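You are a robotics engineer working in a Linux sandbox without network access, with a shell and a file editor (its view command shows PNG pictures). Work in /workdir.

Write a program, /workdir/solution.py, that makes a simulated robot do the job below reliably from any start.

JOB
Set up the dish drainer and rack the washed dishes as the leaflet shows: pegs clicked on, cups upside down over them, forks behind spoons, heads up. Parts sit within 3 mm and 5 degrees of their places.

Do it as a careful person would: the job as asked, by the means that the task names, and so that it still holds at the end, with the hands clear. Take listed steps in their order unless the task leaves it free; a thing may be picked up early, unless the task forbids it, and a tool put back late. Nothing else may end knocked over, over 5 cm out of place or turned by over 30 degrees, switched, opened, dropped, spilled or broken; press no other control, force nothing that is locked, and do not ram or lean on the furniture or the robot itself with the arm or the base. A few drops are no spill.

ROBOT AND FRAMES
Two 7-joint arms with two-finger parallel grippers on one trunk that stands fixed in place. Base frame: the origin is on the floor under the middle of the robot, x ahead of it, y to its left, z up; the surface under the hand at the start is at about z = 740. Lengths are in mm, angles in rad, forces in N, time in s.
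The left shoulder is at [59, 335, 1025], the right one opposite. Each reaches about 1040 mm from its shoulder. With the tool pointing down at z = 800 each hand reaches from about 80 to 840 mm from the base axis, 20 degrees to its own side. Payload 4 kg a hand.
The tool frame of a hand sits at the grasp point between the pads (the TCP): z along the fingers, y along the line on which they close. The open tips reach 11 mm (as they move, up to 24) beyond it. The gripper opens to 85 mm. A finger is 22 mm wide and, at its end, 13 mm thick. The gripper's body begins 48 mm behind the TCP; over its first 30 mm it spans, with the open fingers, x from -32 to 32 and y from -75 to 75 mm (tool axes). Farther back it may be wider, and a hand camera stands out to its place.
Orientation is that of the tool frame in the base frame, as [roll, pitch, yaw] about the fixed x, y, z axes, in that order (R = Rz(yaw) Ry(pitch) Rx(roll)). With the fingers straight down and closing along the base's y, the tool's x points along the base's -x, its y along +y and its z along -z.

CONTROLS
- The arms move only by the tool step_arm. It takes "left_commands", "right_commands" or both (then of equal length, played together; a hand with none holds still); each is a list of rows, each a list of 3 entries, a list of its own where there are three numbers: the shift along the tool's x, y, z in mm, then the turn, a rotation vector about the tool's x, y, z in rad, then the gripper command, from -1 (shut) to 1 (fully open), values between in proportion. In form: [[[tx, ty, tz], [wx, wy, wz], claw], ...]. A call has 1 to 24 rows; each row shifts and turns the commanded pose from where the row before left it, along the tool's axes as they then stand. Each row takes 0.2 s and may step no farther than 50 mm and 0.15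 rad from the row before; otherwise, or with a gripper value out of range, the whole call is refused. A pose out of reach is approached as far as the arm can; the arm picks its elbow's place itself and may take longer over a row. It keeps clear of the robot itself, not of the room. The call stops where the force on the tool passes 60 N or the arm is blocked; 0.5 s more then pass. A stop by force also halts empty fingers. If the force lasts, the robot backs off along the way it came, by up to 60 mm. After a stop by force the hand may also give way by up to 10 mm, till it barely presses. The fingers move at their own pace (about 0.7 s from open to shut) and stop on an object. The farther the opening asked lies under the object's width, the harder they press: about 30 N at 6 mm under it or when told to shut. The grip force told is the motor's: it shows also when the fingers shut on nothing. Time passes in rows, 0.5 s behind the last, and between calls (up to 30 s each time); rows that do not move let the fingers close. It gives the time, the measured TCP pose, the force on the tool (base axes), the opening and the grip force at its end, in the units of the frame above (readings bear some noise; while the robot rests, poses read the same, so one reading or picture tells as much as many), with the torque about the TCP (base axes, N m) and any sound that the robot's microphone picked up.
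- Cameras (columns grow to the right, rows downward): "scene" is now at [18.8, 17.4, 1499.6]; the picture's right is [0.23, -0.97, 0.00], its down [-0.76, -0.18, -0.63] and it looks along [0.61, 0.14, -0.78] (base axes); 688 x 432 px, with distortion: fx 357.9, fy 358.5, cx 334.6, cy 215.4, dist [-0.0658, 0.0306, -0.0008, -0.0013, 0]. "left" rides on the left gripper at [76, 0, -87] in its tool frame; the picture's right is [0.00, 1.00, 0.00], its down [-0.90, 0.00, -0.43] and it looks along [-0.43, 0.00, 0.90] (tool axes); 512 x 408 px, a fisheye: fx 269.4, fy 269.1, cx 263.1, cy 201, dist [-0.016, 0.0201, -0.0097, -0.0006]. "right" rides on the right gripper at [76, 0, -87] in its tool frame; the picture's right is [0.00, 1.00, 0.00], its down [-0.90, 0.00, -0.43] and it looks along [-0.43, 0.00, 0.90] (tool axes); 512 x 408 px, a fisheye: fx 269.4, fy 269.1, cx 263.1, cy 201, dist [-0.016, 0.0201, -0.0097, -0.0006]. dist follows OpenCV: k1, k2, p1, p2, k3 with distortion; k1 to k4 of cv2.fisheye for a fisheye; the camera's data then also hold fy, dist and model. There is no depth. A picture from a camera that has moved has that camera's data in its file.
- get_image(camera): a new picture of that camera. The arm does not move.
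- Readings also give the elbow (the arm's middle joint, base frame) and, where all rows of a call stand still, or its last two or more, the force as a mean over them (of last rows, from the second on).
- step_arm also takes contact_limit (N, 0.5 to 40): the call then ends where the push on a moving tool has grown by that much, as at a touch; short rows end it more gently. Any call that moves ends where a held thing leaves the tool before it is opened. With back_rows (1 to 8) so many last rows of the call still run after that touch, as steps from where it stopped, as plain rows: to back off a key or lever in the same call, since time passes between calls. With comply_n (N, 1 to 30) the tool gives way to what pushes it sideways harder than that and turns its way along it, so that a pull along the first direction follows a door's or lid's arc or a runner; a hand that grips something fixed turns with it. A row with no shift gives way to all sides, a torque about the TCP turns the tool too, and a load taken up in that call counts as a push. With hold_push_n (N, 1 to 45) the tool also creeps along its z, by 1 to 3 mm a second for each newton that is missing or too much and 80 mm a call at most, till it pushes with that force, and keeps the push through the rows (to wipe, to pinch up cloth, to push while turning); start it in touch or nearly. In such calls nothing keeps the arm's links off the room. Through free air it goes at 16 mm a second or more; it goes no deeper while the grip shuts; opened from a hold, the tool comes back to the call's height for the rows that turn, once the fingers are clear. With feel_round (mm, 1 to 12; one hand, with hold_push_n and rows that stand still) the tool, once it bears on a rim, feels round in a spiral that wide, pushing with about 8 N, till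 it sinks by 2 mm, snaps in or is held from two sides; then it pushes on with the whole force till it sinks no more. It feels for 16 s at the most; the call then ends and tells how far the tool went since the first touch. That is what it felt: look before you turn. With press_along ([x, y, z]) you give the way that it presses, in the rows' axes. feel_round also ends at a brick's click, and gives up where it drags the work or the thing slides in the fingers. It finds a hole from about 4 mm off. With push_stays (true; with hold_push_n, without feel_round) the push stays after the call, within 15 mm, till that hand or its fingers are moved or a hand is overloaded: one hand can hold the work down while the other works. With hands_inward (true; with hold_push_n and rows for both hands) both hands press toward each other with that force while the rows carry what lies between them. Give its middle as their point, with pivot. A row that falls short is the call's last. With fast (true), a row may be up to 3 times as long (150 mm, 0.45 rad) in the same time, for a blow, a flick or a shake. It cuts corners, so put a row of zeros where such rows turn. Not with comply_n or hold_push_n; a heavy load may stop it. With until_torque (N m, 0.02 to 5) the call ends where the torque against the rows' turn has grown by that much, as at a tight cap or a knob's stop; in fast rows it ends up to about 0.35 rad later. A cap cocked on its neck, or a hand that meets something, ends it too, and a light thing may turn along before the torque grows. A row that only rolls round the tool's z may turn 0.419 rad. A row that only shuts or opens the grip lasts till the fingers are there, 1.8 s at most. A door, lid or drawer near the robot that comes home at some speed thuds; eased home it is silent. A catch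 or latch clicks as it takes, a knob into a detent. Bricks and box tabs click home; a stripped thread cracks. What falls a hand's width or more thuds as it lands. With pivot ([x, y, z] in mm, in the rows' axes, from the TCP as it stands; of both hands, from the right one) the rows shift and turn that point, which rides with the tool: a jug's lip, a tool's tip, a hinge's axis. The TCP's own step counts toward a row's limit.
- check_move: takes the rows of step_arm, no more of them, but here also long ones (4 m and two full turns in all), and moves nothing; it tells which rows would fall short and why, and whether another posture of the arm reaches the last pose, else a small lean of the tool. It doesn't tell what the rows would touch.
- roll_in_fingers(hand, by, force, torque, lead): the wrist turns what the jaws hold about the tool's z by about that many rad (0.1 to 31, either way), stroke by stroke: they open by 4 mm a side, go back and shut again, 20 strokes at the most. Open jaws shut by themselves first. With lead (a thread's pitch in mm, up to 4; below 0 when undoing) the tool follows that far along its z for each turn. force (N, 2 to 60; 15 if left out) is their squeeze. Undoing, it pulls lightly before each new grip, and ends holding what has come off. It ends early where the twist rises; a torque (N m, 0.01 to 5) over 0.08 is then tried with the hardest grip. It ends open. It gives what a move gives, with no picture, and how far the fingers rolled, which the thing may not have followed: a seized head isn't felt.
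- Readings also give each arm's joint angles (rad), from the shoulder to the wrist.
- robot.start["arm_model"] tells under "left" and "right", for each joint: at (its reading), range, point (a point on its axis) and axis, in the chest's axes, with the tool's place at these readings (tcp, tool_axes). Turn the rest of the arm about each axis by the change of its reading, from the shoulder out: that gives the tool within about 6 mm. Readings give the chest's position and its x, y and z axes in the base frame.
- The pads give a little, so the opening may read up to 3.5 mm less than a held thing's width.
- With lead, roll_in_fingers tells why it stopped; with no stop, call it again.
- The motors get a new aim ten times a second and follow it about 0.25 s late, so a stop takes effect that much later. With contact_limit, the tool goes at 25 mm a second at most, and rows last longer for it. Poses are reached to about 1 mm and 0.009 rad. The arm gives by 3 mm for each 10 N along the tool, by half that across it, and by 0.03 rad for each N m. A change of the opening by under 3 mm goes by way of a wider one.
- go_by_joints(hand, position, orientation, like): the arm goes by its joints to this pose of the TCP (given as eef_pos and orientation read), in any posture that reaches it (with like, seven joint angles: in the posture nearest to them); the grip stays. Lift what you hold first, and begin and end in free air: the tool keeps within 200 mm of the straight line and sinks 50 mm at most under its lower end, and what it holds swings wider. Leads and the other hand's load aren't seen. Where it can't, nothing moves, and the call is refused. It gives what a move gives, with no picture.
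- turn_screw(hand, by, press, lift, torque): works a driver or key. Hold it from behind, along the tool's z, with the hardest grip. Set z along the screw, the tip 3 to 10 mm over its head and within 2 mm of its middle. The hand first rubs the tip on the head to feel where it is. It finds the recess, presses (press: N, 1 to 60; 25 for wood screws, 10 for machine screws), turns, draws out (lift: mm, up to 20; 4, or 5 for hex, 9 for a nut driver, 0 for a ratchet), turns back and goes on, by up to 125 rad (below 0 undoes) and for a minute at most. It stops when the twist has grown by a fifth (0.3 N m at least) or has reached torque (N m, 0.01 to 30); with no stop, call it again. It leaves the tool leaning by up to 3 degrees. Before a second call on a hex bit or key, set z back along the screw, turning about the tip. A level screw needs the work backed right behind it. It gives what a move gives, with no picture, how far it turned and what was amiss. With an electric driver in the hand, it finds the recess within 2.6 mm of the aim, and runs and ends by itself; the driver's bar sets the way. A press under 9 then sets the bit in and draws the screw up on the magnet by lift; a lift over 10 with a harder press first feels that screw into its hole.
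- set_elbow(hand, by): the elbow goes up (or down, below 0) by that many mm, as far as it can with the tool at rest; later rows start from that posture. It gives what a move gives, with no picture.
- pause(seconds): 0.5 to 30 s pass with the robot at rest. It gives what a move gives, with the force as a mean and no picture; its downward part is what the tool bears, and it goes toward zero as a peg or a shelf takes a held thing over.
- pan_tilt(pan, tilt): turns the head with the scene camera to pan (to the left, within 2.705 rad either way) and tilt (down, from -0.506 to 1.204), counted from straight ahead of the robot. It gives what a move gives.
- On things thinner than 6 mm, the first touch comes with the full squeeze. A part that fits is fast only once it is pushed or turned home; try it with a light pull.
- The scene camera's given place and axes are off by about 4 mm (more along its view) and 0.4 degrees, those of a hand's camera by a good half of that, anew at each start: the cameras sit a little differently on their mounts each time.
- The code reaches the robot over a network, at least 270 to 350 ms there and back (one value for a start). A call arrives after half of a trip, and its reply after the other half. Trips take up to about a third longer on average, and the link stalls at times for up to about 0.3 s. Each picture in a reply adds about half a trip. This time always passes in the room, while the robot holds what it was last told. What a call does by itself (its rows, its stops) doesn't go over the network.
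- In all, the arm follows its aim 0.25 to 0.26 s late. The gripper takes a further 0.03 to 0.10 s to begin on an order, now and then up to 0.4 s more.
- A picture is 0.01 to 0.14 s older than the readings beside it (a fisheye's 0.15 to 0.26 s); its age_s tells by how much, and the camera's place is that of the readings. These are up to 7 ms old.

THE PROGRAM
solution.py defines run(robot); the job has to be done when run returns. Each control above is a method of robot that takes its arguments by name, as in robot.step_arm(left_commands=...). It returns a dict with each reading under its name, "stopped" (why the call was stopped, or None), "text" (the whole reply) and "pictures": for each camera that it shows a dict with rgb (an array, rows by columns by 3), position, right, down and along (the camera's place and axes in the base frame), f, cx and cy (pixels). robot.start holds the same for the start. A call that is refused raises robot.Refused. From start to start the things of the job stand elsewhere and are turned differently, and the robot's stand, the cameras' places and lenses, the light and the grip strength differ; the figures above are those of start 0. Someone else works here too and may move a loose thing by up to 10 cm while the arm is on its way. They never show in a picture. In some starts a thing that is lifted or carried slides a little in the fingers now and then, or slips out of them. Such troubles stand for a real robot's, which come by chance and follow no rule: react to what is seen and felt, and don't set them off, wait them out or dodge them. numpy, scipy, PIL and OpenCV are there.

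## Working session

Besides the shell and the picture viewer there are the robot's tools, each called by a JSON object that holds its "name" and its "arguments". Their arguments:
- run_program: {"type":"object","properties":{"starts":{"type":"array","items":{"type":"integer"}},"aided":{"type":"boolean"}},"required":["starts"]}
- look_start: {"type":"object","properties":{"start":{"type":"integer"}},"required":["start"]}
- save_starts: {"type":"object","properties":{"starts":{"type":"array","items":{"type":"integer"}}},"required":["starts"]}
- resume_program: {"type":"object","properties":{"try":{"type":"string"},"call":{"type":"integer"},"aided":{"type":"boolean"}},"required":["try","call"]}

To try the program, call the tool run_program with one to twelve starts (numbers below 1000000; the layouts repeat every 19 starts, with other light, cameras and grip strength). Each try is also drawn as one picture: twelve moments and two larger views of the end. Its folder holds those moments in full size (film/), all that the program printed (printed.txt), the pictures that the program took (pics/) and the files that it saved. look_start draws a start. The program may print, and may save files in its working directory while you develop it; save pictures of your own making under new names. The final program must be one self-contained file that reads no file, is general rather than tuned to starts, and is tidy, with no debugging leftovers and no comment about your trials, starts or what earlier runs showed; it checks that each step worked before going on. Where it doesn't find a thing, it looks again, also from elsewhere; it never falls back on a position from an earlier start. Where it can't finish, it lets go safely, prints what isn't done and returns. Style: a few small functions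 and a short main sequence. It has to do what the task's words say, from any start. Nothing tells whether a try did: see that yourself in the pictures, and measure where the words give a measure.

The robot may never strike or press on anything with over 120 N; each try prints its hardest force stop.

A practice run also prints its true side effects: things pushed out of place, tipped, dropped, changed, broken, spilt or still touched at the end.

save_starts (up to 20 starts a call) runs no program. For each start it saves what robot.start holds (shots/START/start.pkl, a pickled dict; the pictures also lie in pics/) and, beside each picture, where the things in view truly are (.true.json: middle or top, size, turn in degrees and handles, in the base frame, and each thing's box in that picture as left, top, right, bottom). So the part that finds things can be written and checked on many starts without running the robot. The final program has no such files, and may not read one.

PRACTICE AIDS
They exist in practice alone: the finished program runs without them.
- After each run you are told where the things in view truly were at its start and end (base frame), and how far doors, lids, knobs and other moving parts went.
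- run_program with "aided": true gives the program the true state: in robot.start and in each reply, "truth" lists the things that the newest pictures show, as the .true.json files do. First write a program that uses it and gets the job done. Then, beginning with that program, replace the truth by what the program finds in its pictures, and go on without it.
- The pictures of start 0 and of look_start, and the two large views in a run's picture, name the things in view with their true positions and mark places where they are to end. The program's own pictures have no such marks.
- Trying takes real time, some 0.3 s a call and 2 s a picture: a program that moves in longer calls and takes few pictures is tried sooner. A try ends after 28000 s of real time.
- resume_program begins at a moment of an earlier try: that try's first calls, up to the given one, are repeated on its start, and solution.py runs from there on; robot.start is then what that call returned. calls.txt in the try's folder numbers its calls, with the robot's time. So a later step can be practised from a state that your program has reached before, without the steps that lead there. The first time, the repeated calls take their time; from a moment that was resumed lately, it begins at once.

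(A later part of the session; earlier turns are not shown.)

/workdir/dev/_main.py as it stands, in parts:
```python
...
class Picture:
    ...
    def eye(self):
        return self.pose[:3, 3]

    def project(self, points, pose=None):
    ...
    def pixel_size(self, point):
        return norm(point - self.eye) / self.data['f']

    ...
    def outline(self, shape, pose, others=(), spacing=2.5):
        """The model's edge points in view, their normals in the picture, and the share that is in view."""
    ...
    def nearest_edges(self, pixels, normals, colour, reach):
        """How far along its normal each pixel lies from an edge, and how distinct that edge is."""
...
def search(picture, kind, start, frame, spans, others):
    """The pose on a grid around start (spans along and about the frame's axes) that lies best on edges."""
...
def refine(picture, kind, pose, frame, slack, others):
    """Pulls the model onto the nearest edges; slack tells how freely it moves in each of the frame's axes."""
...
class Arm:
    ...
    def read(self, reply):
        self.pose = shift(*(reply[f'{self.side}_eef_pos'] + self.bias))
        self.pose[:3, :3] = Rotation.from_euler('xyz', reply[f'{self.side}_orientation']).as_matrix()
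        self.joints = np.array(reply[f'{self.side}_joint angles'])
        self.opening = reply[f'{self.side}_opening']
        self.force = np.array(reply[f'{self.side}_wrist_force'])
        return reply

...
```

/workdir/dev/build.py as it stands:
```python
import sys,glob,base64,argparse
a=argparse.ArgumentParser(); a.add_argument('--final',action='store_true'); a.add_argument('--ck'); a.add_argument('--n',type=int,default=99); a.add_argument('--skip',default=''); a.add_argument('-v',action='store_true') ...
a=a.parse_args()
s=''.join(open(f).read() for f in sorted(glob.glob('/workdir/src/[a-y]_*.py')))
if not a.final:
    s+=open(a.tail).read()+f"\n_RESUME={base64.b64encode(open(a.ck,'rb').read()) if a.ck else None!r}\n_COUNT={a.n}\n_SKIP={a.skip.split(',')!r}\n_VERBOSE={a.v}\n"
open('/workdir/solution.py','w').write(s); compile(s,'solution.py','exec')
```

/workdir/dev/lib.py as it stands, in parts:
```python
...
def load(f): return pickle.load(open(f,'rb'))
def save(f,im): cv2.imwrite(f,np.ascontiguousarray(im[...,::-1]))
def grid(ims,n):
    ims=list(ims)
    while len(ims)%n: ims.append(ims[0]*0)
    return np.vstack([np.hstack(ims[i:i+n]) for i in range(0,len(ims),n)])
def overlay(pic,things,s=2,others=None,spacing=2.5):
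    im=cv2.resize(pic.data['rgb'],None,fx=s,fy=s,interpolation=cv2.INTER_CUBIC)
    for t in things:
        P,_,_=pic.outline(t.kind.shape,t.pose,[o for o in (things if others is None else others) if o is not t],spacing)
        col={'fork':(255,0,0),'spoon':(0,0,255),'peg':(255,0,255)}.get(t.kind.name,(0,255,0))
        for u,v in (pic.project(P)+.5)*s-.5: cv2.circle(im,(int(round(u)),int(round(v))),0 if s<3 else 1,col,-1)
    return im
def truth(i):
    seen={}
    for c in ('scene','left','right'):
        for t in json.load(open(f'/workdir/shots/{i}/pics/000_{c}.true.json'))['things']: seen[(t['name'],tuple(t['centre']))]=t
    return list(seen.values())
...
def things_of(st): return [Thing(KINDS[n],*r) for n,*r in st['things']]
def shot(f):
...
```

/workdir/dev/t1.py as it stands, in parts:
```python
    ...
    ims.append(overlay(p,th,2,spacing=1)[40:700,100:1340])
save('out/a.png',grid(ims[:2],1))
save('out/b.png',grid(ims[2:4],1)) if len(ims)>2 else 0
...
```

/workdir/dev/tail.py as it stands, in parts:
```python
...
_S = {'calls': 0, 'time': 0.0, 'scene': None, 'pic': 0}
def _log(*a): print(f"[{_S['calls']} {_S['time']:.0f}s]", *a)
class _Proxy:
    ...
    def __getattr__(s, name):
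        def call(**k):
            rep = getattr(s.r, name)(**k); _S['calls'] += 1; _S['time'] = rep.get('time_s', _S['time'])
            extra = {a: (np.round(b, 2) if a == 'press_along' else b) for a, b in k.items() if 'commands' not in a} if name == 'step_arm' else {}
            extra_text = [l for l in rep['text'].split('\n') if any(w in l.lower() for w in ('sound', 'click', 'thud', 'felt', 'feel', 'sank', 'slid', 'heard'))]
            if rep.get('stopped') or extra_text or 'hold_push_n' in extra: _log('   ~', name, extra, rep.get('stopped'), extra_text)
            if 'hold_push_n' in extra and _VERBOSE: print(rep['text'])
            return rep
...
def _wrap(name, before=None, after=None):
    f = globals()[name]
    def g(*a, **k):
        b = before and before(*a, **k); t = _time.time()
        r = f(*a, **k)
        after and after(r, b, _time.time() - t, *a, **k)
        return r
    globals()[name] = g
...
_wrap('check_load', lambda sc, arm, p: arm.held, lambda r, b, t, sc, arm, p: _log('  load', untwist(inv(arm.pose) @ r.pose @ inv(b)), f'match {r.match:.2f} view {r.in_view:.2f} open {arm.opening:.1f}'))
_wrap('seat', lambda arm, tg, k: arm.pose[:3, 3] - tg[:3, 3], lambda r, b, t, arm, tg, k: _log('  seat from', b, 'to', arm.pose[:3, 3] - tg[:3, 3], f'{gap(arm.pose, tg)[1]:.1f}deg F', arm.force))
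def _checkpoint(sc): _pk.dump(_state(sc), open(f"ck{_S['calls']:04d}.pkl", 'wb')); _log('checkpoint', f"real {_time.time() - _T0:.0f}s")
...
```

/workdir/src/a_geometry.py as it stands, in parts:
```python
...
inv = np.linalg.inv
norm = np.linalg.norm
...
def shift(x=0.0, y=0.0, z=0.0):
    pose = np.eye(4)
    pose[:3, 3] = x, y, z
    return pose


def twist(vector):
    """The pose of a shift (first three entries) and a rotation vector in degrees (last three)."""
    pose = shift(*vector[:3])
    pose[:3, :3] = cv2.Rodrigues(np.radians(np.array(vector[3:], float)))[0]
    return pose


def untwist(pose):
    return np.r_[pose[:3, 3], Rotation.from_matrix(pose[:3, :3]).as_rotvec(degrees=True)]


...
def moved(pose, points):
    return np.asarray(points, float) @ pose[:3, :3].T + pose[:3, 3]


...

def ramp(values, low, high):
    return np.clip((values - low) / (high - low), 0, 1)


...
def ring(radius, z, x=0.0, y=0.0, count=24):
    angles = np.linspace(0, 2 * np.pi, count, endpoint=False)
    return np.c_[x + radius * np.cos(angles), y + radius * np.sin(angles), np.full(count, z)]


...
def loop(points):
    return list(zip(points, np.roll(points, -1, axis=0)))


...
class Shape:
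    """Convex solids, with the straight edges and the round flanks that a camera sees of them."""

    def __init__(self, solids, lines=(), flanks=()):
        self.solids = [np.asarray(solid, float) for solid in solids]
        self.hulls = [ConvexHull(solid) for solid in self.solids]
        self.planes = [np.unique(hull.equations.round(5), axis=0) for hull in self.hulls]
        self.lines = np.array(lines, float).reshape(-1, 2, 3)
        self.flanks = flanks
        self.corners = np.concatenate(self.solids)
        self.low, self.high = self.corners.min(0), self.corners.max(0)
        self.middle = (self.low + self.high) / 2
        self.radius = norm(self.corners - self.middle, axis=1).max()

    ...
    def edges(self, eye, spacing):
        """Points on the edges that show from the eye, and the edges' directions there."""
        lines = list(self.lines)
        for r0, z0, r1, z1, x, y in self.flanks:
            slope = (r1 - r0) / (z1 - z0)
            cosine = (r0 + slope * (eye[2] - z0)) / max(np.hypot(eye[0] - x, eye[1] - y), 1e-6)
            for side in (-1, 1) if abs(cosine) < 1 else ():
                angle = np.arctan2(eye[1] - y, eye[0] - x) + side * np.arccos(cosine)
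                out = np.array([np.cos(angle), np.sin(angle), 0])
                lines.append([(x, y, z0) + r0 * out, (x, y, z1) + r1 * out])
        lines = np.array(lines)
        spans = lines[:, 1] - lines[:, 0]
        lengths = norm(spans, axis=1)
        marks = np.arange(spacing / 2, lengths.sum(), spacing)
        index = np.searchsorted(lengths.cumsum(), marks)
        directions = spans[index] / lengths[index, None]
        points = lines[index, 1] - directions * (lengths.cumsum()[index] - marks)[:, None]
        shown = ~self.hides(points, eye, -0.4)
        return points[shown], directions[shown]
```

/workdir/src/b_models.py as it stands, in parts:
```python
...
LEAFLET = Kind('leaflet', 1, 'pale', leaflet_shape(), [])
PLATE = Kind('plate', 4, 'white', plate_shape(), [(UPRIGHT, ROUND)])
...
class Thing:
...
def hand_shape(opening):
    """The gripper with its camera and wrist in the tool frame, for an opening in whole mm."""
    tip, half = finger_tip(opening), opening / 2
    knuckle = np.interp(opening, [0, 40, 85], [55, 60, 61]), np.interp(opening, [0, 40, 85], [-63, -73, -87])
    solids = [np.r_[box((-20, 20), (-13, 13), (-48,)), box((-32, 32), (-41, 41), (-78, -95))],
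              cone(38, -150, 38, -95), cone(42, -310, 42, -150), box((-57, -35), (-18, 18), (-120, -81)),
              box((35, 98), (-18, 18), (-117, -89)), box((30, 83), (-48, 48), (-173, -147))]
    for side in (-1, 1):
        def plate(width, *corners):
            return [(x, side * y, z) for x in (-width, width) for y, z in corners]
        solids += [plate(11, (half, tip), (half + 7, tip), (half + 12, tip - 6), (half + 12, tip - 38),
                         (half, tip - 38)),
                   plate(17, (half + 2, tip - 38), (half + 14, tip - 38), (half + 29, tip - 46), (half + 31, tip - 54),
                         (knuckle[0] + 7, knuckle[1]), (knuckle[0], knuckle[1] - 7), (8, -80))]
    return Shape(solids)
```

{"name": "resume_program", "arguments": {"try": "008_start2", "call": 28}}

```text
start 2: the program ran to its end; ended at 306 s after 77 calls; force stops 0; side effects: none; picture: runs/010_start2/film.png
truly, at the start (base frame, mm): dish drainer middle [536.0, 111.0, 752.0], turned -95.0 degrees; plate rack middle [336.0, 222.0, 778.0], turned -97.0 degrees; small plate middle [386.0, 446.0, 752.0], turned 175.0 degrees; small plate middle [427.0, 624.0, 752.0], turned 71.0 degrees; small plate middle [589.0, 395.0, 752.0], turned -34.0 degrees; small plate middle [714.0, 592.0, 752.0], turned -120.0 degrees; juice cup middle [499.0, -127.0, 776.0], turned -90.0 degrees; juice cup middle [492.0, -225.0, 776.0], turned -86.0 degrees; juice cup middle [491.0, -326.0, 776.0], turned -96.0 degrees; juice cup middle [598.0, -302.0, 776.0], turned -86.0 degrees; cutlery holder middle [632.0, -132.0, 779.0], turned 7.0 degrees; fork middle [362.0, -125.0, 758.0], turned 82.0 degrees; fork middle [344.0, -250.0, 758.0], turned 82.0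 degrees; fork middle [338.0, -291.0, 758.0], turned 82.0 degrees; spoon middle [356.0, -167.0, 758.0], turned 82.0 degrees; spoon middle [350.0, -208.0, 758.0], turned 82.0 degrees
truly, at the end (base frame, mm): dish drainer middle [537.0, 112.0, 752.0], turned -95.0 degrees; plate rack middle [590.0, 182.0, 786.0], turned 85.0 degrees; small plate middle [386.0, 446.0, 752.0], turned 175.0 degrees; small plate middle [427.0, 624.0, 752.0], turned 71.0 degrees; small plate middle [589.0, 395.0, 752.0], turned -34.0 degrees; small plate middle [714.0, 592.0, 752.0], turned -120.0 degrees; juice cup middle [499.0, -127.0, 776.0], turned -90.0 degrees; juice cup middle [492.0, -225.0, 776.0], turned -86.0 degrees; juice cup middle [491.0, -326.0, 776.0], turned -96.0 degrees; juice cup middle [598.0, -302.0, 776.0], turned -86.0 degrees; cutlery holder middle [577.0, 22.0, 787.0], turned 85.0 degrees; fork middle [362.0, -125.0, 758.0], turned 82.0 degrees; fork middle [344.0, -250.0, 758.0], turned 82.0 degrees; fork middle [338.0, -291.0, 758.0], turned 82.0 degrees; spoon middle [356.0, -167.0, 758.0], turned 82.0 degrees; spoon middle [350.0, -208.0, 758.0], turned 82.0 degrees
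 right grasp 2 cost 0.4  None 2s
[59 205s]   review cutle:6.3 cup:-
[61 207s]   review cutle:0.6 cup:- cup:-
[65 215s]   closed 57.9 of 58 slide [-0.3  0.   0.2  0.  -0.  -0. ] F [0.3 0.3 2.6]
[70 225s]   load [ 0.3  0.5 -0.2  0.   0.1  0. ] match 0.74 view 0.75 open 57.9
[74 232s]   seat from [-0.5 -0.2 19.1] to [ 0.4  0.2 -0.1] 0.2deg F [-0.8  1.5  3.9]
[78 237s] checkpoint real 174s
[78 237s] PLAN peg@[375.  91. 768.] left grasp 0 cost 0.7  None 6s
[83 262s]   review peg:1.9 peg:4.2 peg:2.1 peg:4.1
[85 264s]   review peg:0.1 peg:1.2 peg:- peg:1.8
[90 272s]   closed 14.4 of 14.5 slide [-0.  0. -0.  0. -0.  0.] F [ 0.4  0.3 -0.5]
[95 280s]   load [-5.8 -0.   2.2 -0.1 -7.   0. ] match 0.56 view 0.30 open 14.4
[99 287s]    ~ step_arm {'contact_limit': 5} stopped in row 1 (left hand): the force on the tool changed by as much as was asked; the commanded pose now lies on the row's line, as far along as the tool got []
[100 294s]    ~ step_arm {'hold_push_n': 20, 'feel_round': 4, 'press_along': array([-0.,  0.,  1.])} stopped in row 3 (left hand): it sank and bears again, or is held from two sides; the commanded pose is now the measured one ['heard: snap', 'stopped in row 3 (left hand): it sank and bears again, or is held from two sides; the commanded pose is now the measured one']
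time_s: 293.7
left_eef_pos: [481.6, 236.6, 796.0]
left_orientation: [-3.138, -0.01, -0.609]
left_wrist_force: [-1.5, 0.7, -0.1]
left_mean force: [-0.23, 0.15, 8.33]
left_wrist_torque: [-0.01, 0.0, 0.0]
left_opening: 14.2
left_grip_force: 34.9
left_joint angles: [0.204, 0.634, -0.014, 1.901, 0.012, 0.595, 0.384]
left_elbow: [307.0, 285.0, 1362.9]
right_eef_pos: [199.7, -560.1, 1080.2]
right_orientation: [3.14, 0.004, -0.782]
right_wrist_force: [-0.4, 0.2, -0.8]
right_mean force: [-0.03, 0.13, -0.02]
right_wrist_torque: [-0.02, -0.04, 0.03]
right_opening: 68.2
right_grip_force: 0.1
right_joint angles: [0.895, 0.251, 2.251, 1.862, -0.192, 1.443, 0.614]
right_elbow: [138.9, -253.8, 1431.8]
left joints allow a turn about the tool's z of: [3.665, -4.538]
the left tool went since the first touch: [-0.5, 0.3, -3.4]
chest position: [-0.1, -0.3, 1024.9]
chest axes: [[1.0, 0.0, 0.0], [0.0, 1.0, 0.0], [0.0, 0.0, 1.0]]
head pan, tilt: [0.101, 0.82]
heard: snap
stopped in row 3 (left hand): it sank and bears again, or is held from two sides; the commanded pose is now the measured one
[100 294s]   seat from [ 0.2  0.3 11.9] to [0.5 0.5 0.9] 0.6deg F [-1.5  0.7 -0.1]
[103 297s] checkpoint real 254s
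```

```bash
cd /workdir && grep '^\[' runs/010_start2/printed.txt | cut -c1-200 | head -14; cat > dev/show.py <<'EOF'
from lib import *
run=glob.glob(f'runs/{int(sys.argv[1]):03d}_*')
run=[r for r in run if len(run)==1 or r.endswith('start'+sys.argv[2])][0]
args=sys.argv[2+(len(glob.glob(run[:8]+'*'))>1):]
files=sorted(glob.glob(run+'/p0*.pkl')+glob.glob(run+'/p1*.pkl'))
if len(args)==1 and '-' in args[0]:
    lo,hi=map(int,args[0].split('-')); files=[f for f in files if lo<=int(f[-8:-4])<=hi]
else: files=[f for f in files if str(int(f[-8:-4])) in args]
ims=[]; s=2 if len(files)<=4 else 1.3 if len(files)<=9 else 1
for f in files:
    p=shot(f); im=overlay(p,[t for t in p.things if t.kind is not LEAFLET],s,spacing=4)
    im=cv2.resize(im,(int(512*s),int(408*s)))
    cv2.putText(im,f[-8:-4]+' '+p.rec['side']+' '+' '.join(w for w in p.rec['where'] if w!='g'),(5,18),0,.55,(255,255,0),2); ims.append(im)
save('out/a.png',grid(ims,min(len(ims),2 if len(ims)<=4 else 3 if len(ims)<=9 else 4)))
EOF
python dev/show.py 10 28-110
```

```text
[29 0s] checkpoint real 2s
[29 0s] PLAN plate rack@[335. 221. 778.] left grasp 0 cost 0.9  None 1s
[33 128s]   review plate:1.1 peg:2.5 peg:2.3
[35 131s]   review plate:0.4 peg:0.5 peg:0.3
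[41 141s]   closed 70.2 of 69 slide [-0.7  0.   0.1  0.  -0.1  0. ] F [0.7 0.1 2.2]
[46 156s]   load [-0.1 -0.2  0.8 -0.   0.5  0.3] match 0.79 view 0.81 open 70.2
[48 161s]    ~ step_arm {'contact_limit': 5} stopped in row 2 (left hand): the force on the tool changed by as much as was asked; the commanded pose now lies on the row's line, as far along as the too
[49 178s]    ~ step_arm {'hold_push_n': 8, 'feel_round': 4, 'press_along': array([-0.2,  0. ,  1. ])} None []
[49 178s]   seat from [0.6 0.2 7.8] to [-4.7  0.8 -1.2] 0.9deg F [2.5 1.7 6.3]
[53 183s] checkpoint real 109s
[53 183s] PLAN cutlery holder@[ 639. -132.  779.] right grasp 2 cost 0.4  None 2s
[59 205s]   review cutle:6.3 cup:-
[61 207s]   review cutle:0.6 cup:- cup:-
[65 215s]   closed 57.9 of 58 slide [-0.3  0.   0.2  0.  -0.  -0. ] F [0.3 0.3 2.6]
```

View /workdir/out/a.png

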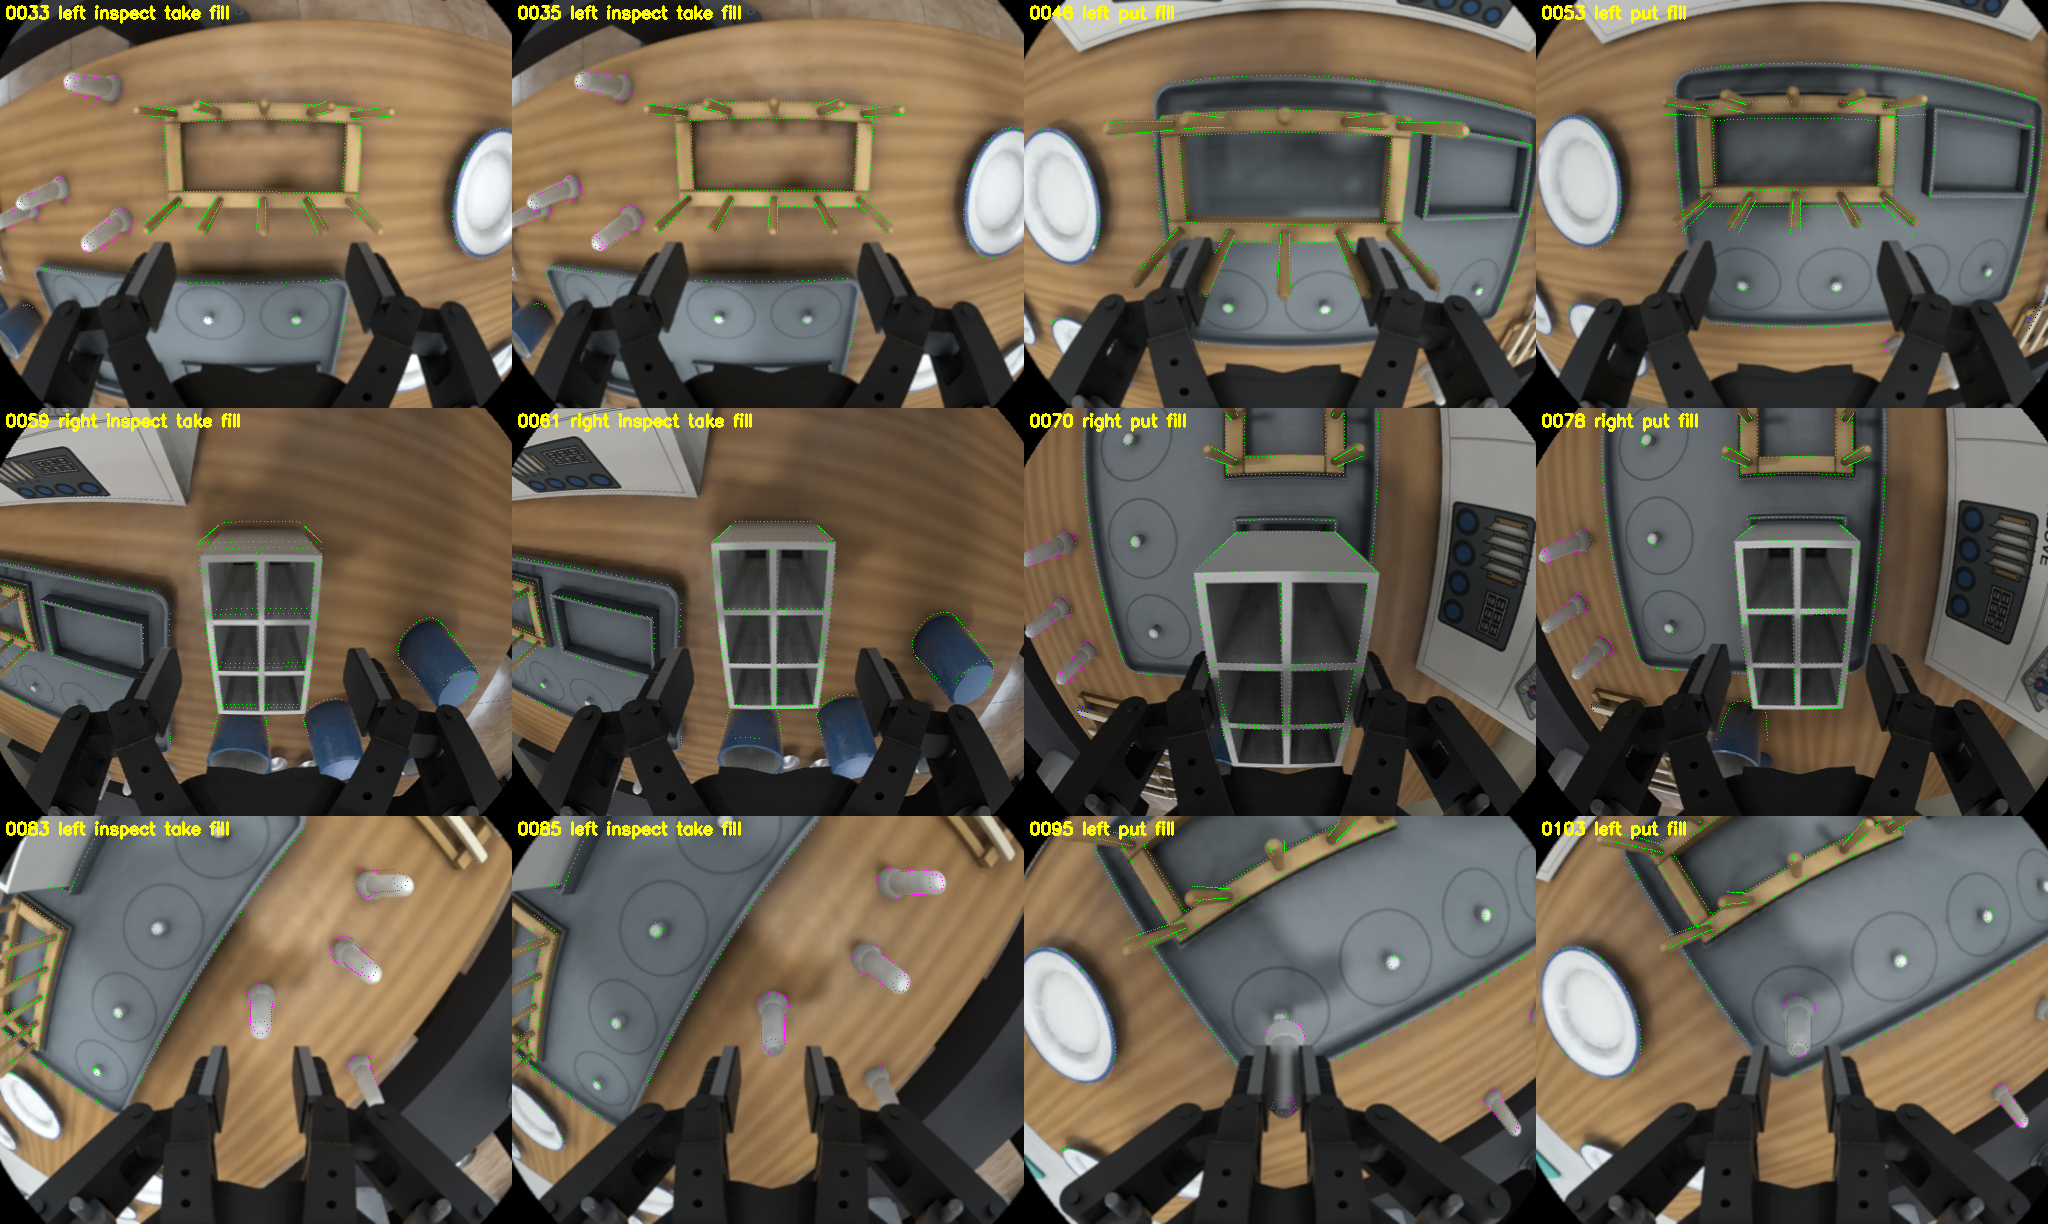

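```bash
cd /workdir && python - <<'EOF'
p='dev/tail.py'; s=open(p).read()
s=s.replace("""_log('   ~', name, extra, rep.get('stopped'), extra_text)""","""_log('   ~', name, extra, (rep.get('stopped') or '').split(';')[0][-60:], [l for l in extra_text if 'stopped' not in l], *[(np.array(rep[a.side + '_eef_pos']) - _S['tg'], np.array(rep[a.side + '_wrist_force'])) for a in _S['scene'].arms if a.side + '_commands' in k and 'tg' in _S])""")
s=s.replace("_wrap('seat', lambda arm, tg, k: arm.pose[:3, 3] - tg[:3, 3]","_wrap('seat', lambda arm, tg, k: (_S.update(tg=tg[:3, 3]), arm.pose[:3, 3] - tg[:3, 3])[1]")
open(p,'w').write(s)
EOF
python dev/build.py --n 6 --ck runs/010_start2/ck0103.pkl; sed -n '102,104p' runs/010_start2/calls.txt
```

```text
102 296.8 s step_arm
103 297.2 s get_image
104 299.5 s step_arm
```

{"name": "resume_program", "arguments": {"try": "010_start2", "call": 103}}

```text
start 2: the program ran to its end; ended at 476 s after 92 calls; force stops 0; side effects: dr plate1 is still touched; picture: runs/011_start2/film.png
truly, at the start (base frame, mm): dish drainer middle [536.0, 111.0, 752.0], turned -95.0 degrees; plate rack middle [336.0, 222.0, 778.0], turned -97.0 degrees; small plate middle [386.0, 446.0, 752.0], turned 175.0 degrees; small plate middle [427.0, 624.0, 752.0], turned 71.0 degrees; small plate middle [589.0, 395.0, 752.0], turned -34.0 degrees; small plate middle [714.0, 592.0, 752.0], turned -120.0 degrees; juice cup middle [499.0, -127.0, 776.0], turned -90.0 degrees; juice cup middle [492.0, -225.0, 776.0], turned -86.0 degrees; juice cup middle [491.0, -326.0, 776.0], turned -96.0 degrees; juice cup middle [598.0, -302.0, 776.0], turned -86.0 degrees; cutlery holder middle [632.0, -132.0, 779.0], turned 7.0 degrees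; fork middle [362.0, -125.0, 758.0], turned 82.0 degrees; fork middle [344.0, -250.0, 758.0], turned 82.0 degrees; fork middle [338.0, -291.0, 758.0], turned 82.0 degrees; spoon middle [356.0, -167.0, 758.0], turned 82.0 degrees; spoon middle [350.0, -208.0, 758.0], turned 82.0 degrees
truly, at the end (base frame, mm): dish drainer middle [536.0, 111.0, 752.0], turned -95.0 degrees; plate rack middle [591.0, 180.0, 786.0], turned 86.0 degrees; small plate middle [596.0, 244.0, 880.0], turned 3.0 degrees; small plate middle [427.0, 624.0, 752.0], turned 71.0 degrees; small plate middle [589.0, 395.0, 752.0], turned -34.0 degrees; small plate middle [714.0, 592.0, 752.0], turned -120.0 degrees; juice cup middle [499.0, -127.0, 776.0], turned -90.0 degrees; juice cup middle [492.0, -225.0, 776.0], turned -86.0 degrees; juice cup middle [491.0, -326.0, 776.0], turned -96.0 degrees; juice cup middle [598.0, -302.0, 776.0], turned -86.0 degrees; cutlery holder middle [577.0, 21.0, 787.0], turned 85.0 degrees; fork middle [362.0, -125.0, 758.0], turned 82.0 degrees; fork middle [344.0, -250.0, 758.0], turned 82.0 degrees; fork middle [338.0, -291.0, 758.0], turned 82.0 degrees; spoon middle [356.0, -167.0, 758.0], turned 82.0 degrees; spoon middle [350.0, -208.0, 758.0], turned 82.0 degrees
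_arm {'contact_limit': 5} hand): the force on the tool changed by as much as was asked [] (array([ 0.5, -1. ,  4.6]), array([ 0.5, -0.2, -4.2]))
[149 380s]    ~ step_arm {'hold_push_n': 20, 'feel_round': 4, 'press_along': array([-0., -0.,  1.])} ft hand): it sank and bears again, or is held from two sides ['heard: snap'] (array([ 0.4, -0.1,  0.2]), array([-0.8,  0.7,  0. ]))
[149 380s]   seat from [ 0.3 -0.6 11.6] to [ 0.4 -0.1  0.2] 1.0deg F [-0.8  0.7  0. ]
[152 383s] checkpoint real 284s
[152 383s] PLAN peg@[261. 105. 768.] left grasp 1 cost 1.8  None 4s
[157 399s]   review peg:2.8
[159 401s]   review peg:1.7
[162 406s]   closed 14.8 of 14.5 slide [ 0.3  0.   0.   0.  -0.   0. ] F [-0.4 -0.2  0.4]
[167 415s]   load [ 1.9  0.1  1.9  0.2 -3.5  0.1] match 0.74 view 0.28 open 14.8
[170 420s]    ~ step_arm {'contact_limit': 5} hand): the force on the tool changed by as much as was asked [] (array([-0.5,  0.1,  4.8]), array([ 0.2, -0.7, -2.7]))
[171 427s]    ~ step_arm {'hold_push_n': 20, 'feel_round': 4, 'press_along': array([-0.3, -0. ,  1. ])} ft hand): it sank and bears again, or is held from two sides ['heard: snap'] (array([ 0.6, -0.4,  0.1]), array([ 0.1,  1.4, -0.6]))
[171 427s]   seat from [ 0.3  0.3 11.6] to [ 0.6 -0.4  0.1] 0.8deg F [ 0.1  1.4 -0.6]
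[174 430s] checkpoint real 352s
[174 430s] PLAN plate@[386. 443. 752.] left grasp 1 cost 4.9  None 5s
[179 445s]   review plate:0.3
[181 448s]   review plate:0.7
[186 456s]   closed 5.3 of 4 slide [-0.4 -0.   1.  -0.   0.1  0. ] F [0.3 0.5 7.9]
[193 473s]   load [ 6.2  0.1  6.5  0.2 -4.5 -0.1] match 0.62 view 0.67 open 3.9
[194 476s]    ~ step_arm {'contact_limit': 8} hand): the force on the tool changed by as much as was asked [] (array([131.6, 216.8, 154.9]), array([-1.1, -0.8,  0.2]))
Traceback (most recent call last):
  File "solution.py", line 1361, in run
    if n < _COUNT and step.kind.name not in _SKIP: fill(sc, step, place); n += 1
                                                   ~~~~^^^^^^^^^^^^^^^^^
  File "solution.py", line 1332, in g
    r = f(*a, **k)
  File "solution.py", line 1272, in fill
    put(scene, arm, grasp, goal, step.way_in)
    ~~~^^^^^^^^^^^^^^^^^^^^^^^^^^^^^^^^^^^^^^
  File "solution.py", line 1232, in put
    arm.go(pose @ inv(arm.held), within=0.7, touch=8)
    ~~~~~~^^^^^^^^^^^^^^^^^^^^^^^^^^^^^^^^^^^^^^^^^^^
  File "solution.py", line 737, in go
    raise Trouble(f'the {self.side} hand was stopped on its way')
<run_path>.Trouble: the left hand was stopped on its way
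```

```bash
cd /workdir && grep '^\[' runs/011_start2/printed.txt | cut -c1-220 | head -16; python dev/show.py 11 179 181 193 174
```

```text
[104 0s] checkpoint real 173s
[104 0s] PLAN peg@[334.  28. 768.] left grasp 0 cost 0.9  None 5s
[108 307s]   review peg:2.4 peg:- peg:- spoon:-
[110 309s]   review peg:0.4 peg:- peg:- spoon:-
[115 317s]   closed 14.8 of 14.5 slide [ 0.7  0.  -0.5  0.   0.1 -0. ] F [-0.3 -0.3  0.3]
[120 325s]   load [-1.1 -0.  -2.3  0.   2.4 -0. ] match 0.51 view 0.44 open 14.8
[124 332s]    ~ step_arm {'contact_limit': 5} hand): the force on the tool changed by as much as was asked [] (array([ 0.1, -0.1,  4.8]), array([-0.6, -1.1, -1.6]))
[125 335s]    ~ step_arm {'hold_push_n': 20, 'feel_round': 4, 'press_along': array([0., 0., 1.])} ft hand): it sank and bears again, or is held from two sides ['heard: snap'] (array([-0.4, -0.1, -0. ]), array([-0.3,  0.9
[125 335s]   seat from [ 0.6  0.1 12.9] to [-0.5 -0.1 -0. ] 0.2deg F [-0.3  0.9 -0.5]
[128 339s] checkpoint real 225s
[128 339s] PLAN peg@[349. -28. 768.] left grasp 0 cost 1.2  None 4s
[132 348s]   review peg:2.3 spoon:2.0! spoon:- peg:-
[134 351s]   review peg:0.3 fork:0.3 spoon:- peg:-
[139 360s]   closed 14.9 of 14.5 slide [ 0.1  0.   0.5  0.  -0.2 -0. ] F [-0.5 -0.6 -0.7]
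[144 367s]   load [-1.2  0.2 -2.2  0.3  2.3 -0. ] match 0.60 view 0.44 open 14.9
[148 374s]    ~ step_arm {'contact_limit': 5} hand): the force on the tool changed by as much as was asked [] (array([ 0.5, -1. ,  4.6]), array([ 0.5, -0.2, -4.2]))
```

View /workdir/out/a.png

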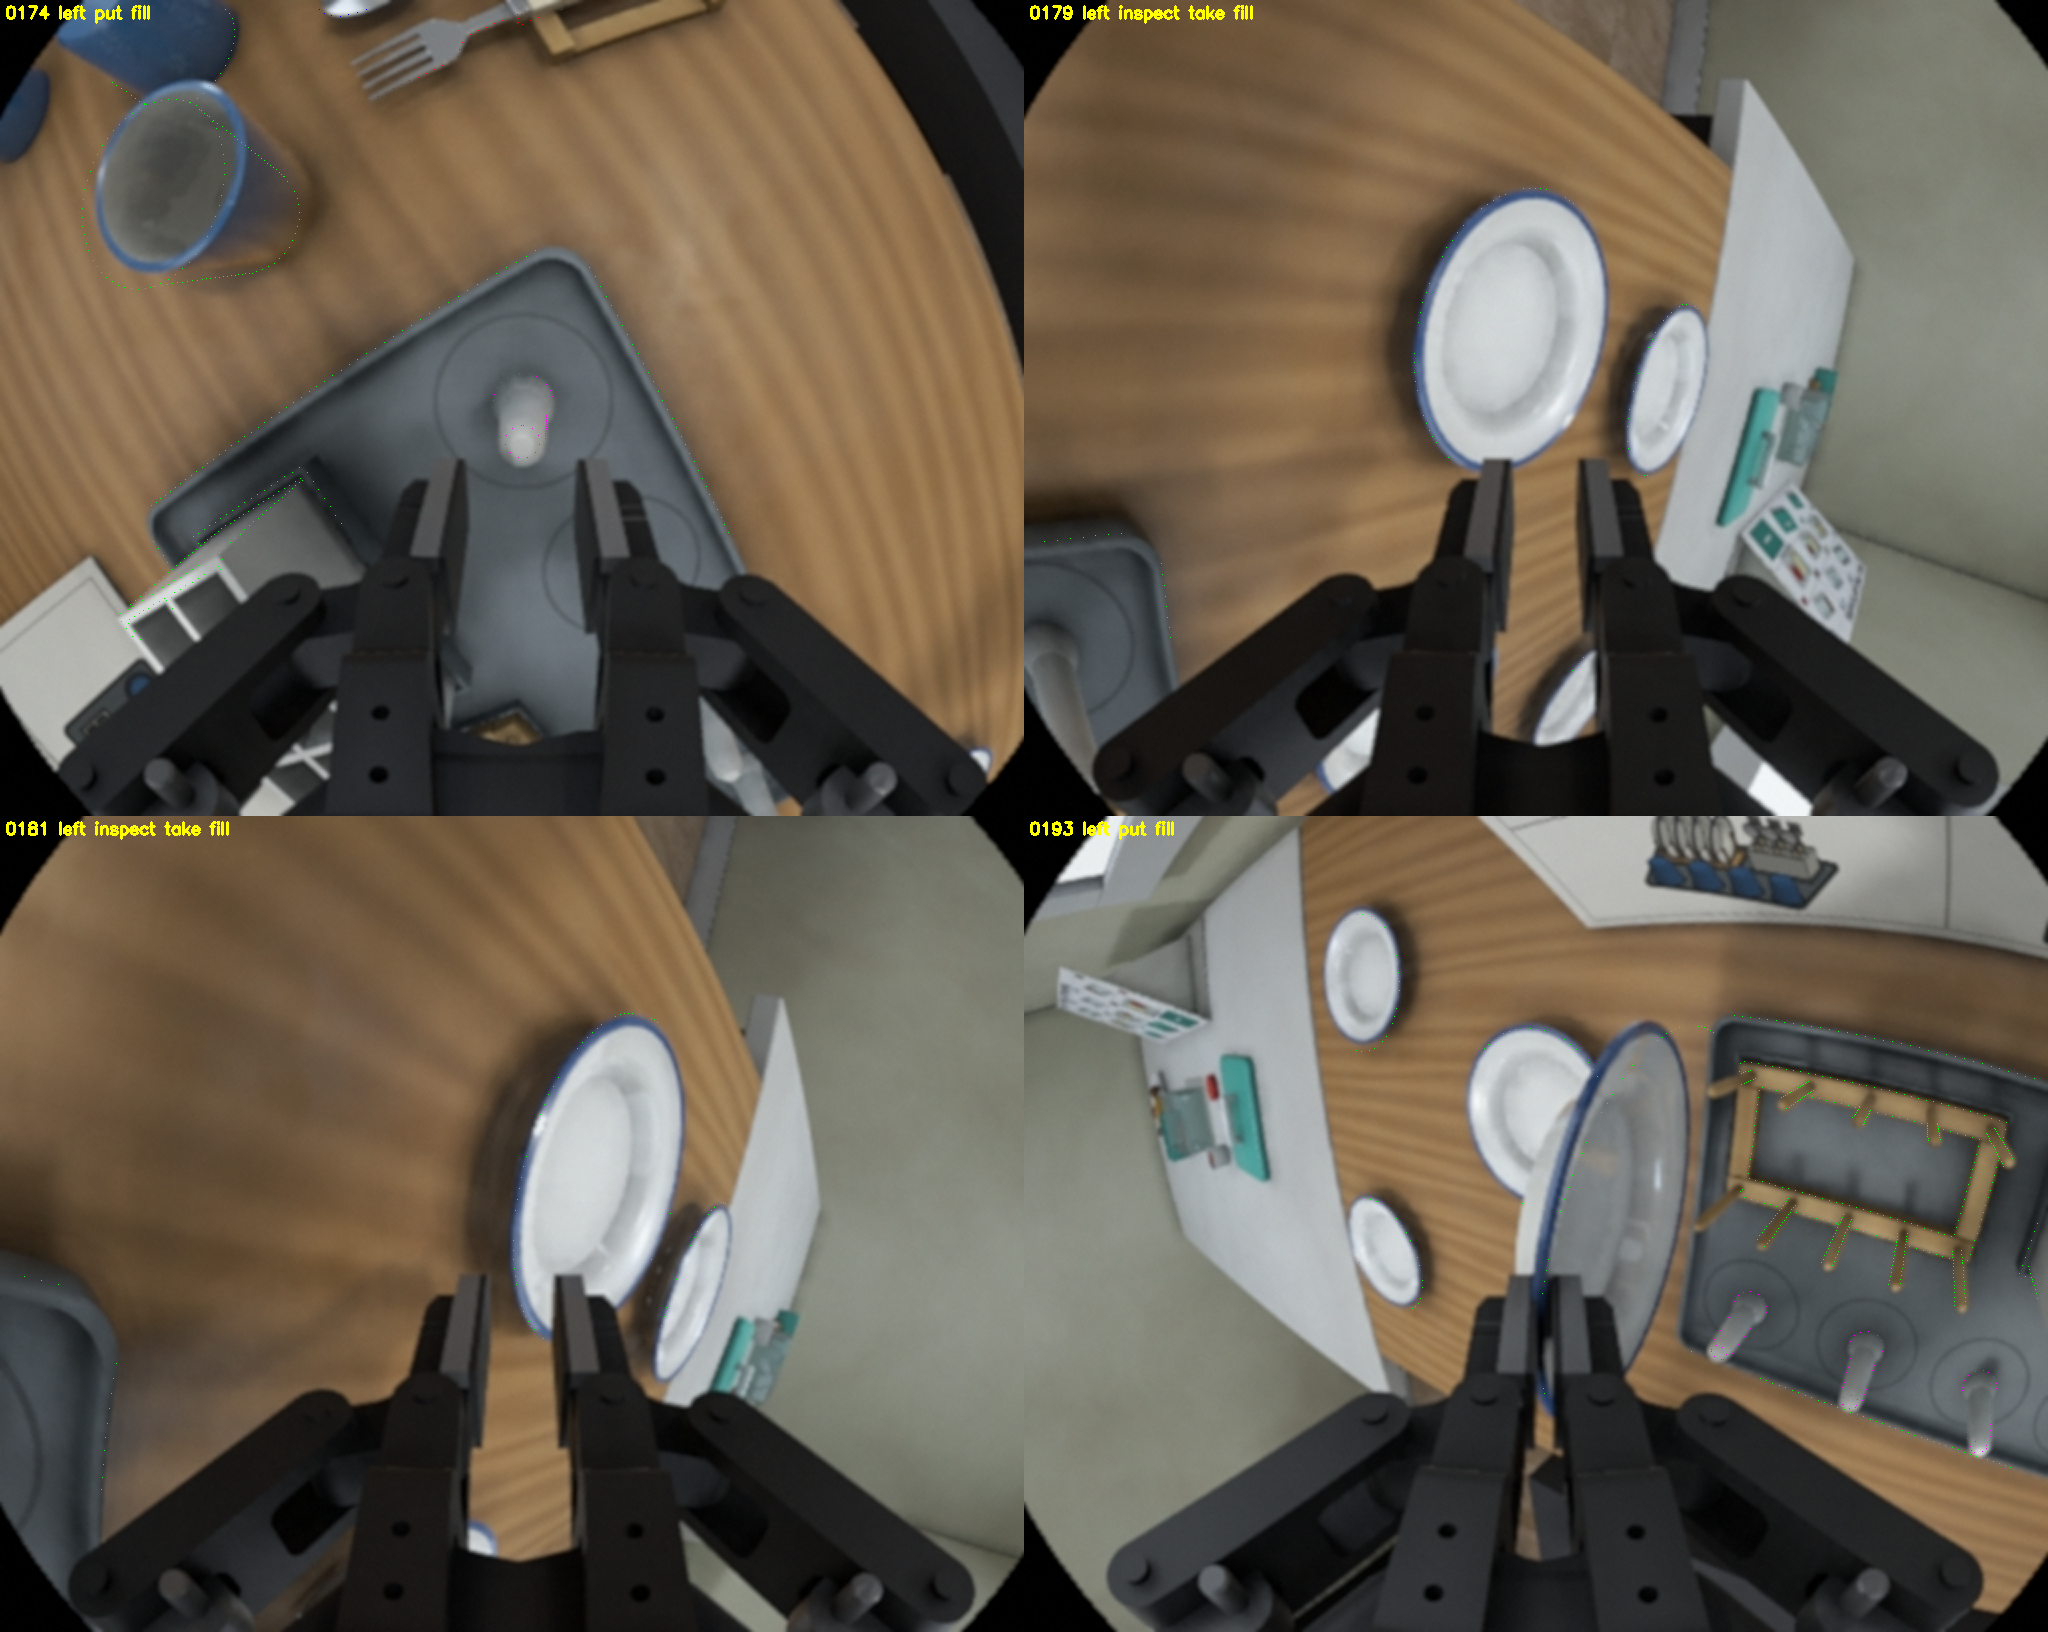

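```bash
cd /workdir && python - <<'EOF'
p='src/a_geometry.py'; s=open(p).read()
s=s.replace('''    """Convex solids, with the straight edges and the round flanks that a camera sees of them."""

    def __init__(self, solids, lines=(), flanks=()):''','''    """Convex solids, with what a camera sees of them: straight lines, the flanks of upright cones
    (r0, z0, r1, z1, x, y), level beads (ring radius, z, bead radius) and balls (radius, z)."""

    def __init__(self, solids, lines=(), flanks=(), beads=(), balls=()):''')
s=s.replace("self.flanks = flanks","self.flanks, self.beads, self.balls = flanks, beads, balls")
s=s.replace('''        lines = np.array(lines)
''','''        for radius, z, thickness in self.beads:
            core = ring(radius, z, count=72)
            across = unit(np.cross(np.cross((0, 0, 1), core), eye - core))
            for side in (-1, 1):
                lines += loop(core + side * thickness * across + 2 * thickness * unit(eye - core))
        for radius, z in self.balls:
            lines += loop(ring(radius, 0) @ np.linalg.svd([eye - (0, 0, z)])[2][::-1] + (0, 0, z))
        lines = np.array(lines)
''')
s=s.replace('''def ramp(''','''def unit(vectors):
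    return vectors / (norm(vectors, axis=-1, keepdims=True) + 1e-9)


def ramp(''')
s=s.replace('''            for side in (-1, 1):
                lines += loop(core + side * thickness * across + 2 * thickness * unit(eye - core))
''','''            for flank in (core - thickness * across, core + thickness * across):
                lines += loop(flank + 2 * thickness * unit(eye - flank))
''')
open(p,'w').write(s)
p='dev/lib.py'; s=open(p).read()
s=s.replace("0 if s<3 else 1","0 if s<1.9 else 1")
open(p,'w').write(s)
EOF
cat > dev/fitshape.py <<'EOF'
from lib import *
def fit_shape(make,x0,views,colour,prior,free=(1,1,0,0,0,0),spacing=2):
    """views: list of (picture, group id, pose, others); joint fit of shape params and a pose per group"""
    x=np.array(x0,float); ids=sorted({v[1] for v in views}); d={i:np.zeros(6) for i in ids}; free=np.array(free,bool)
    def edge_pts(sh,p,pose): return p.project(moved(pose,sh.edges(moved(inv(pose),p.eye),.4)[0]))
    from scipy.spatial import cKDTree
    for reach in (4,3,2,2,1.5,1.5):
        sh=make(x); obs=[]
        for p,i,pose,oth in views:
            P,N,_=p.outline(sh,pose@twist(d[i]),oth,spacing); uv=p.project(P); o,w=p.nearest_edges(uv,N,colour,reach); obs.append((uv+o[:,None]*N,N,w))
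        def res(v):
            sh=make(v[:len(x)]); out=[(v[:len(x)]-x0)/prior]
            for (p,i,pose,oth),(uv,N,w) in zip(views,obs):
                t=np.zeros(6); t[free]=v[len(x):].reshape(len(ids),-1)[ids.index(i)]
                E=edge_pts(sh,p,pose@twist(t)); k=cKDTree(E).query(uv)[1]; out.append(((E[k]-uv)*N).sum(1).clip(-3,3)*w)
            return np.concatenate(out)
        v=np.r_[x,np.concatenate([d[i][free] for i in ids])]
        for _ in range(2):
            r=res(v); J=np.transpose([(res(v+.15*e)-r)/.15 for e in np.eye(len(v))]); W=1/(1+(r/.5)**2)
            v=v-np.linalg.solve((J.T*W)@J+.05*np.eye(len(v)),(J.T*W)@r)
        x=v[:len(x)]
        for k,i in enumerate(ids): d[i][free]=v[len(x):].reshape(len(ids),-1)[k]
    print(x,'median',np.median(np.abs(r)).round(2),{i:d[i][free].round(1) for i in ids})
    return x,d
def calibrated(f,st):
    p=shot(f); cam,bias=st['arms'][p.rec['side']=='right'][:2]
    old=p.rec['state']['arms'][p.rec['side']=='right'][1]
    p.pose=shift(*(bias-old))@p.rec['tool']@cam; return p
EOF
cat > /tmp/t.py <<'EOF'
import sys; sys.path.insert(0,'dev')
from fitshape import *
st=load('runs/011_start2/ck0174.pkl'); th=things_of(st)
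ps=[calibrated(f,st) for f in ['runs/008_start2/p0006.pkl','runs/008_start2/p0008.pkl','runs/008_start2/p0010.pkl','runs/008_start2/p0024.pkl','runs/010_start2/p0033.pkl','runs/010_start2/p0053.pkl','runs/011_start2/p0179.pkl','runs/011_start2/p0181.pkl']]
tr=[t['centre'] for t in truth(2) if t['name']=='small plate']
views=[]
for i,c in enumerate(tr):
    pose=shift(c[0],c[1],740)
    for p in ps:
        if p.outline(PLATE.shape,pose)[2]>.5 and p.pixel_size(pose[:3,3])<1.3: views.append((p,i,pose,[]))
print(len(views))
base=PLATE.shape
def make(x):
    import copy; s=copy.copy(base); s.lines=np.zeros((0,2,3)); s.beads=[tuple(x)]; return s
x,d=fit_shape(make,[63.5,22.3,1.6],views,'white',np.array([2,2,1.]))
PLATE.shape=make(x)
p=shot('runs/011_start2/p0193.pkl'); T=p.rec['tool']
s=search(p,PLATE,T@p.held,T,np.array([6,0,6,16,0,0]),[]); f=refine(p,PLATE,s,T,np.array([4,1,4,5,.3,2]),[]); print(untwist(inv(T)@f.pose@inv(p.held)),f.match)
a=overlay(p,[Thing(PLATE,f.pose)],4,spacing=3)[350:1250,850:1450]
p=ps[-1]; b=overlay(p,[Thing(PLATE,v[2]@twist(d[v[1]])) for v in views if v[0] is p],4,spacing=3)[350:1250,900:1500]
save('out/a.png',np.hstack([a,b]))
EOF
python /tmp/t.py
```

```text
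4
[64.16 21.58  1.74] median 0.43 {0: array([ 0.5, -0.1]), 2: array([ 0.1, -0. ])}
[-1.5   1.38  3.49 10.79 -0.07 -0.5 ] 0.9013202795557094
```

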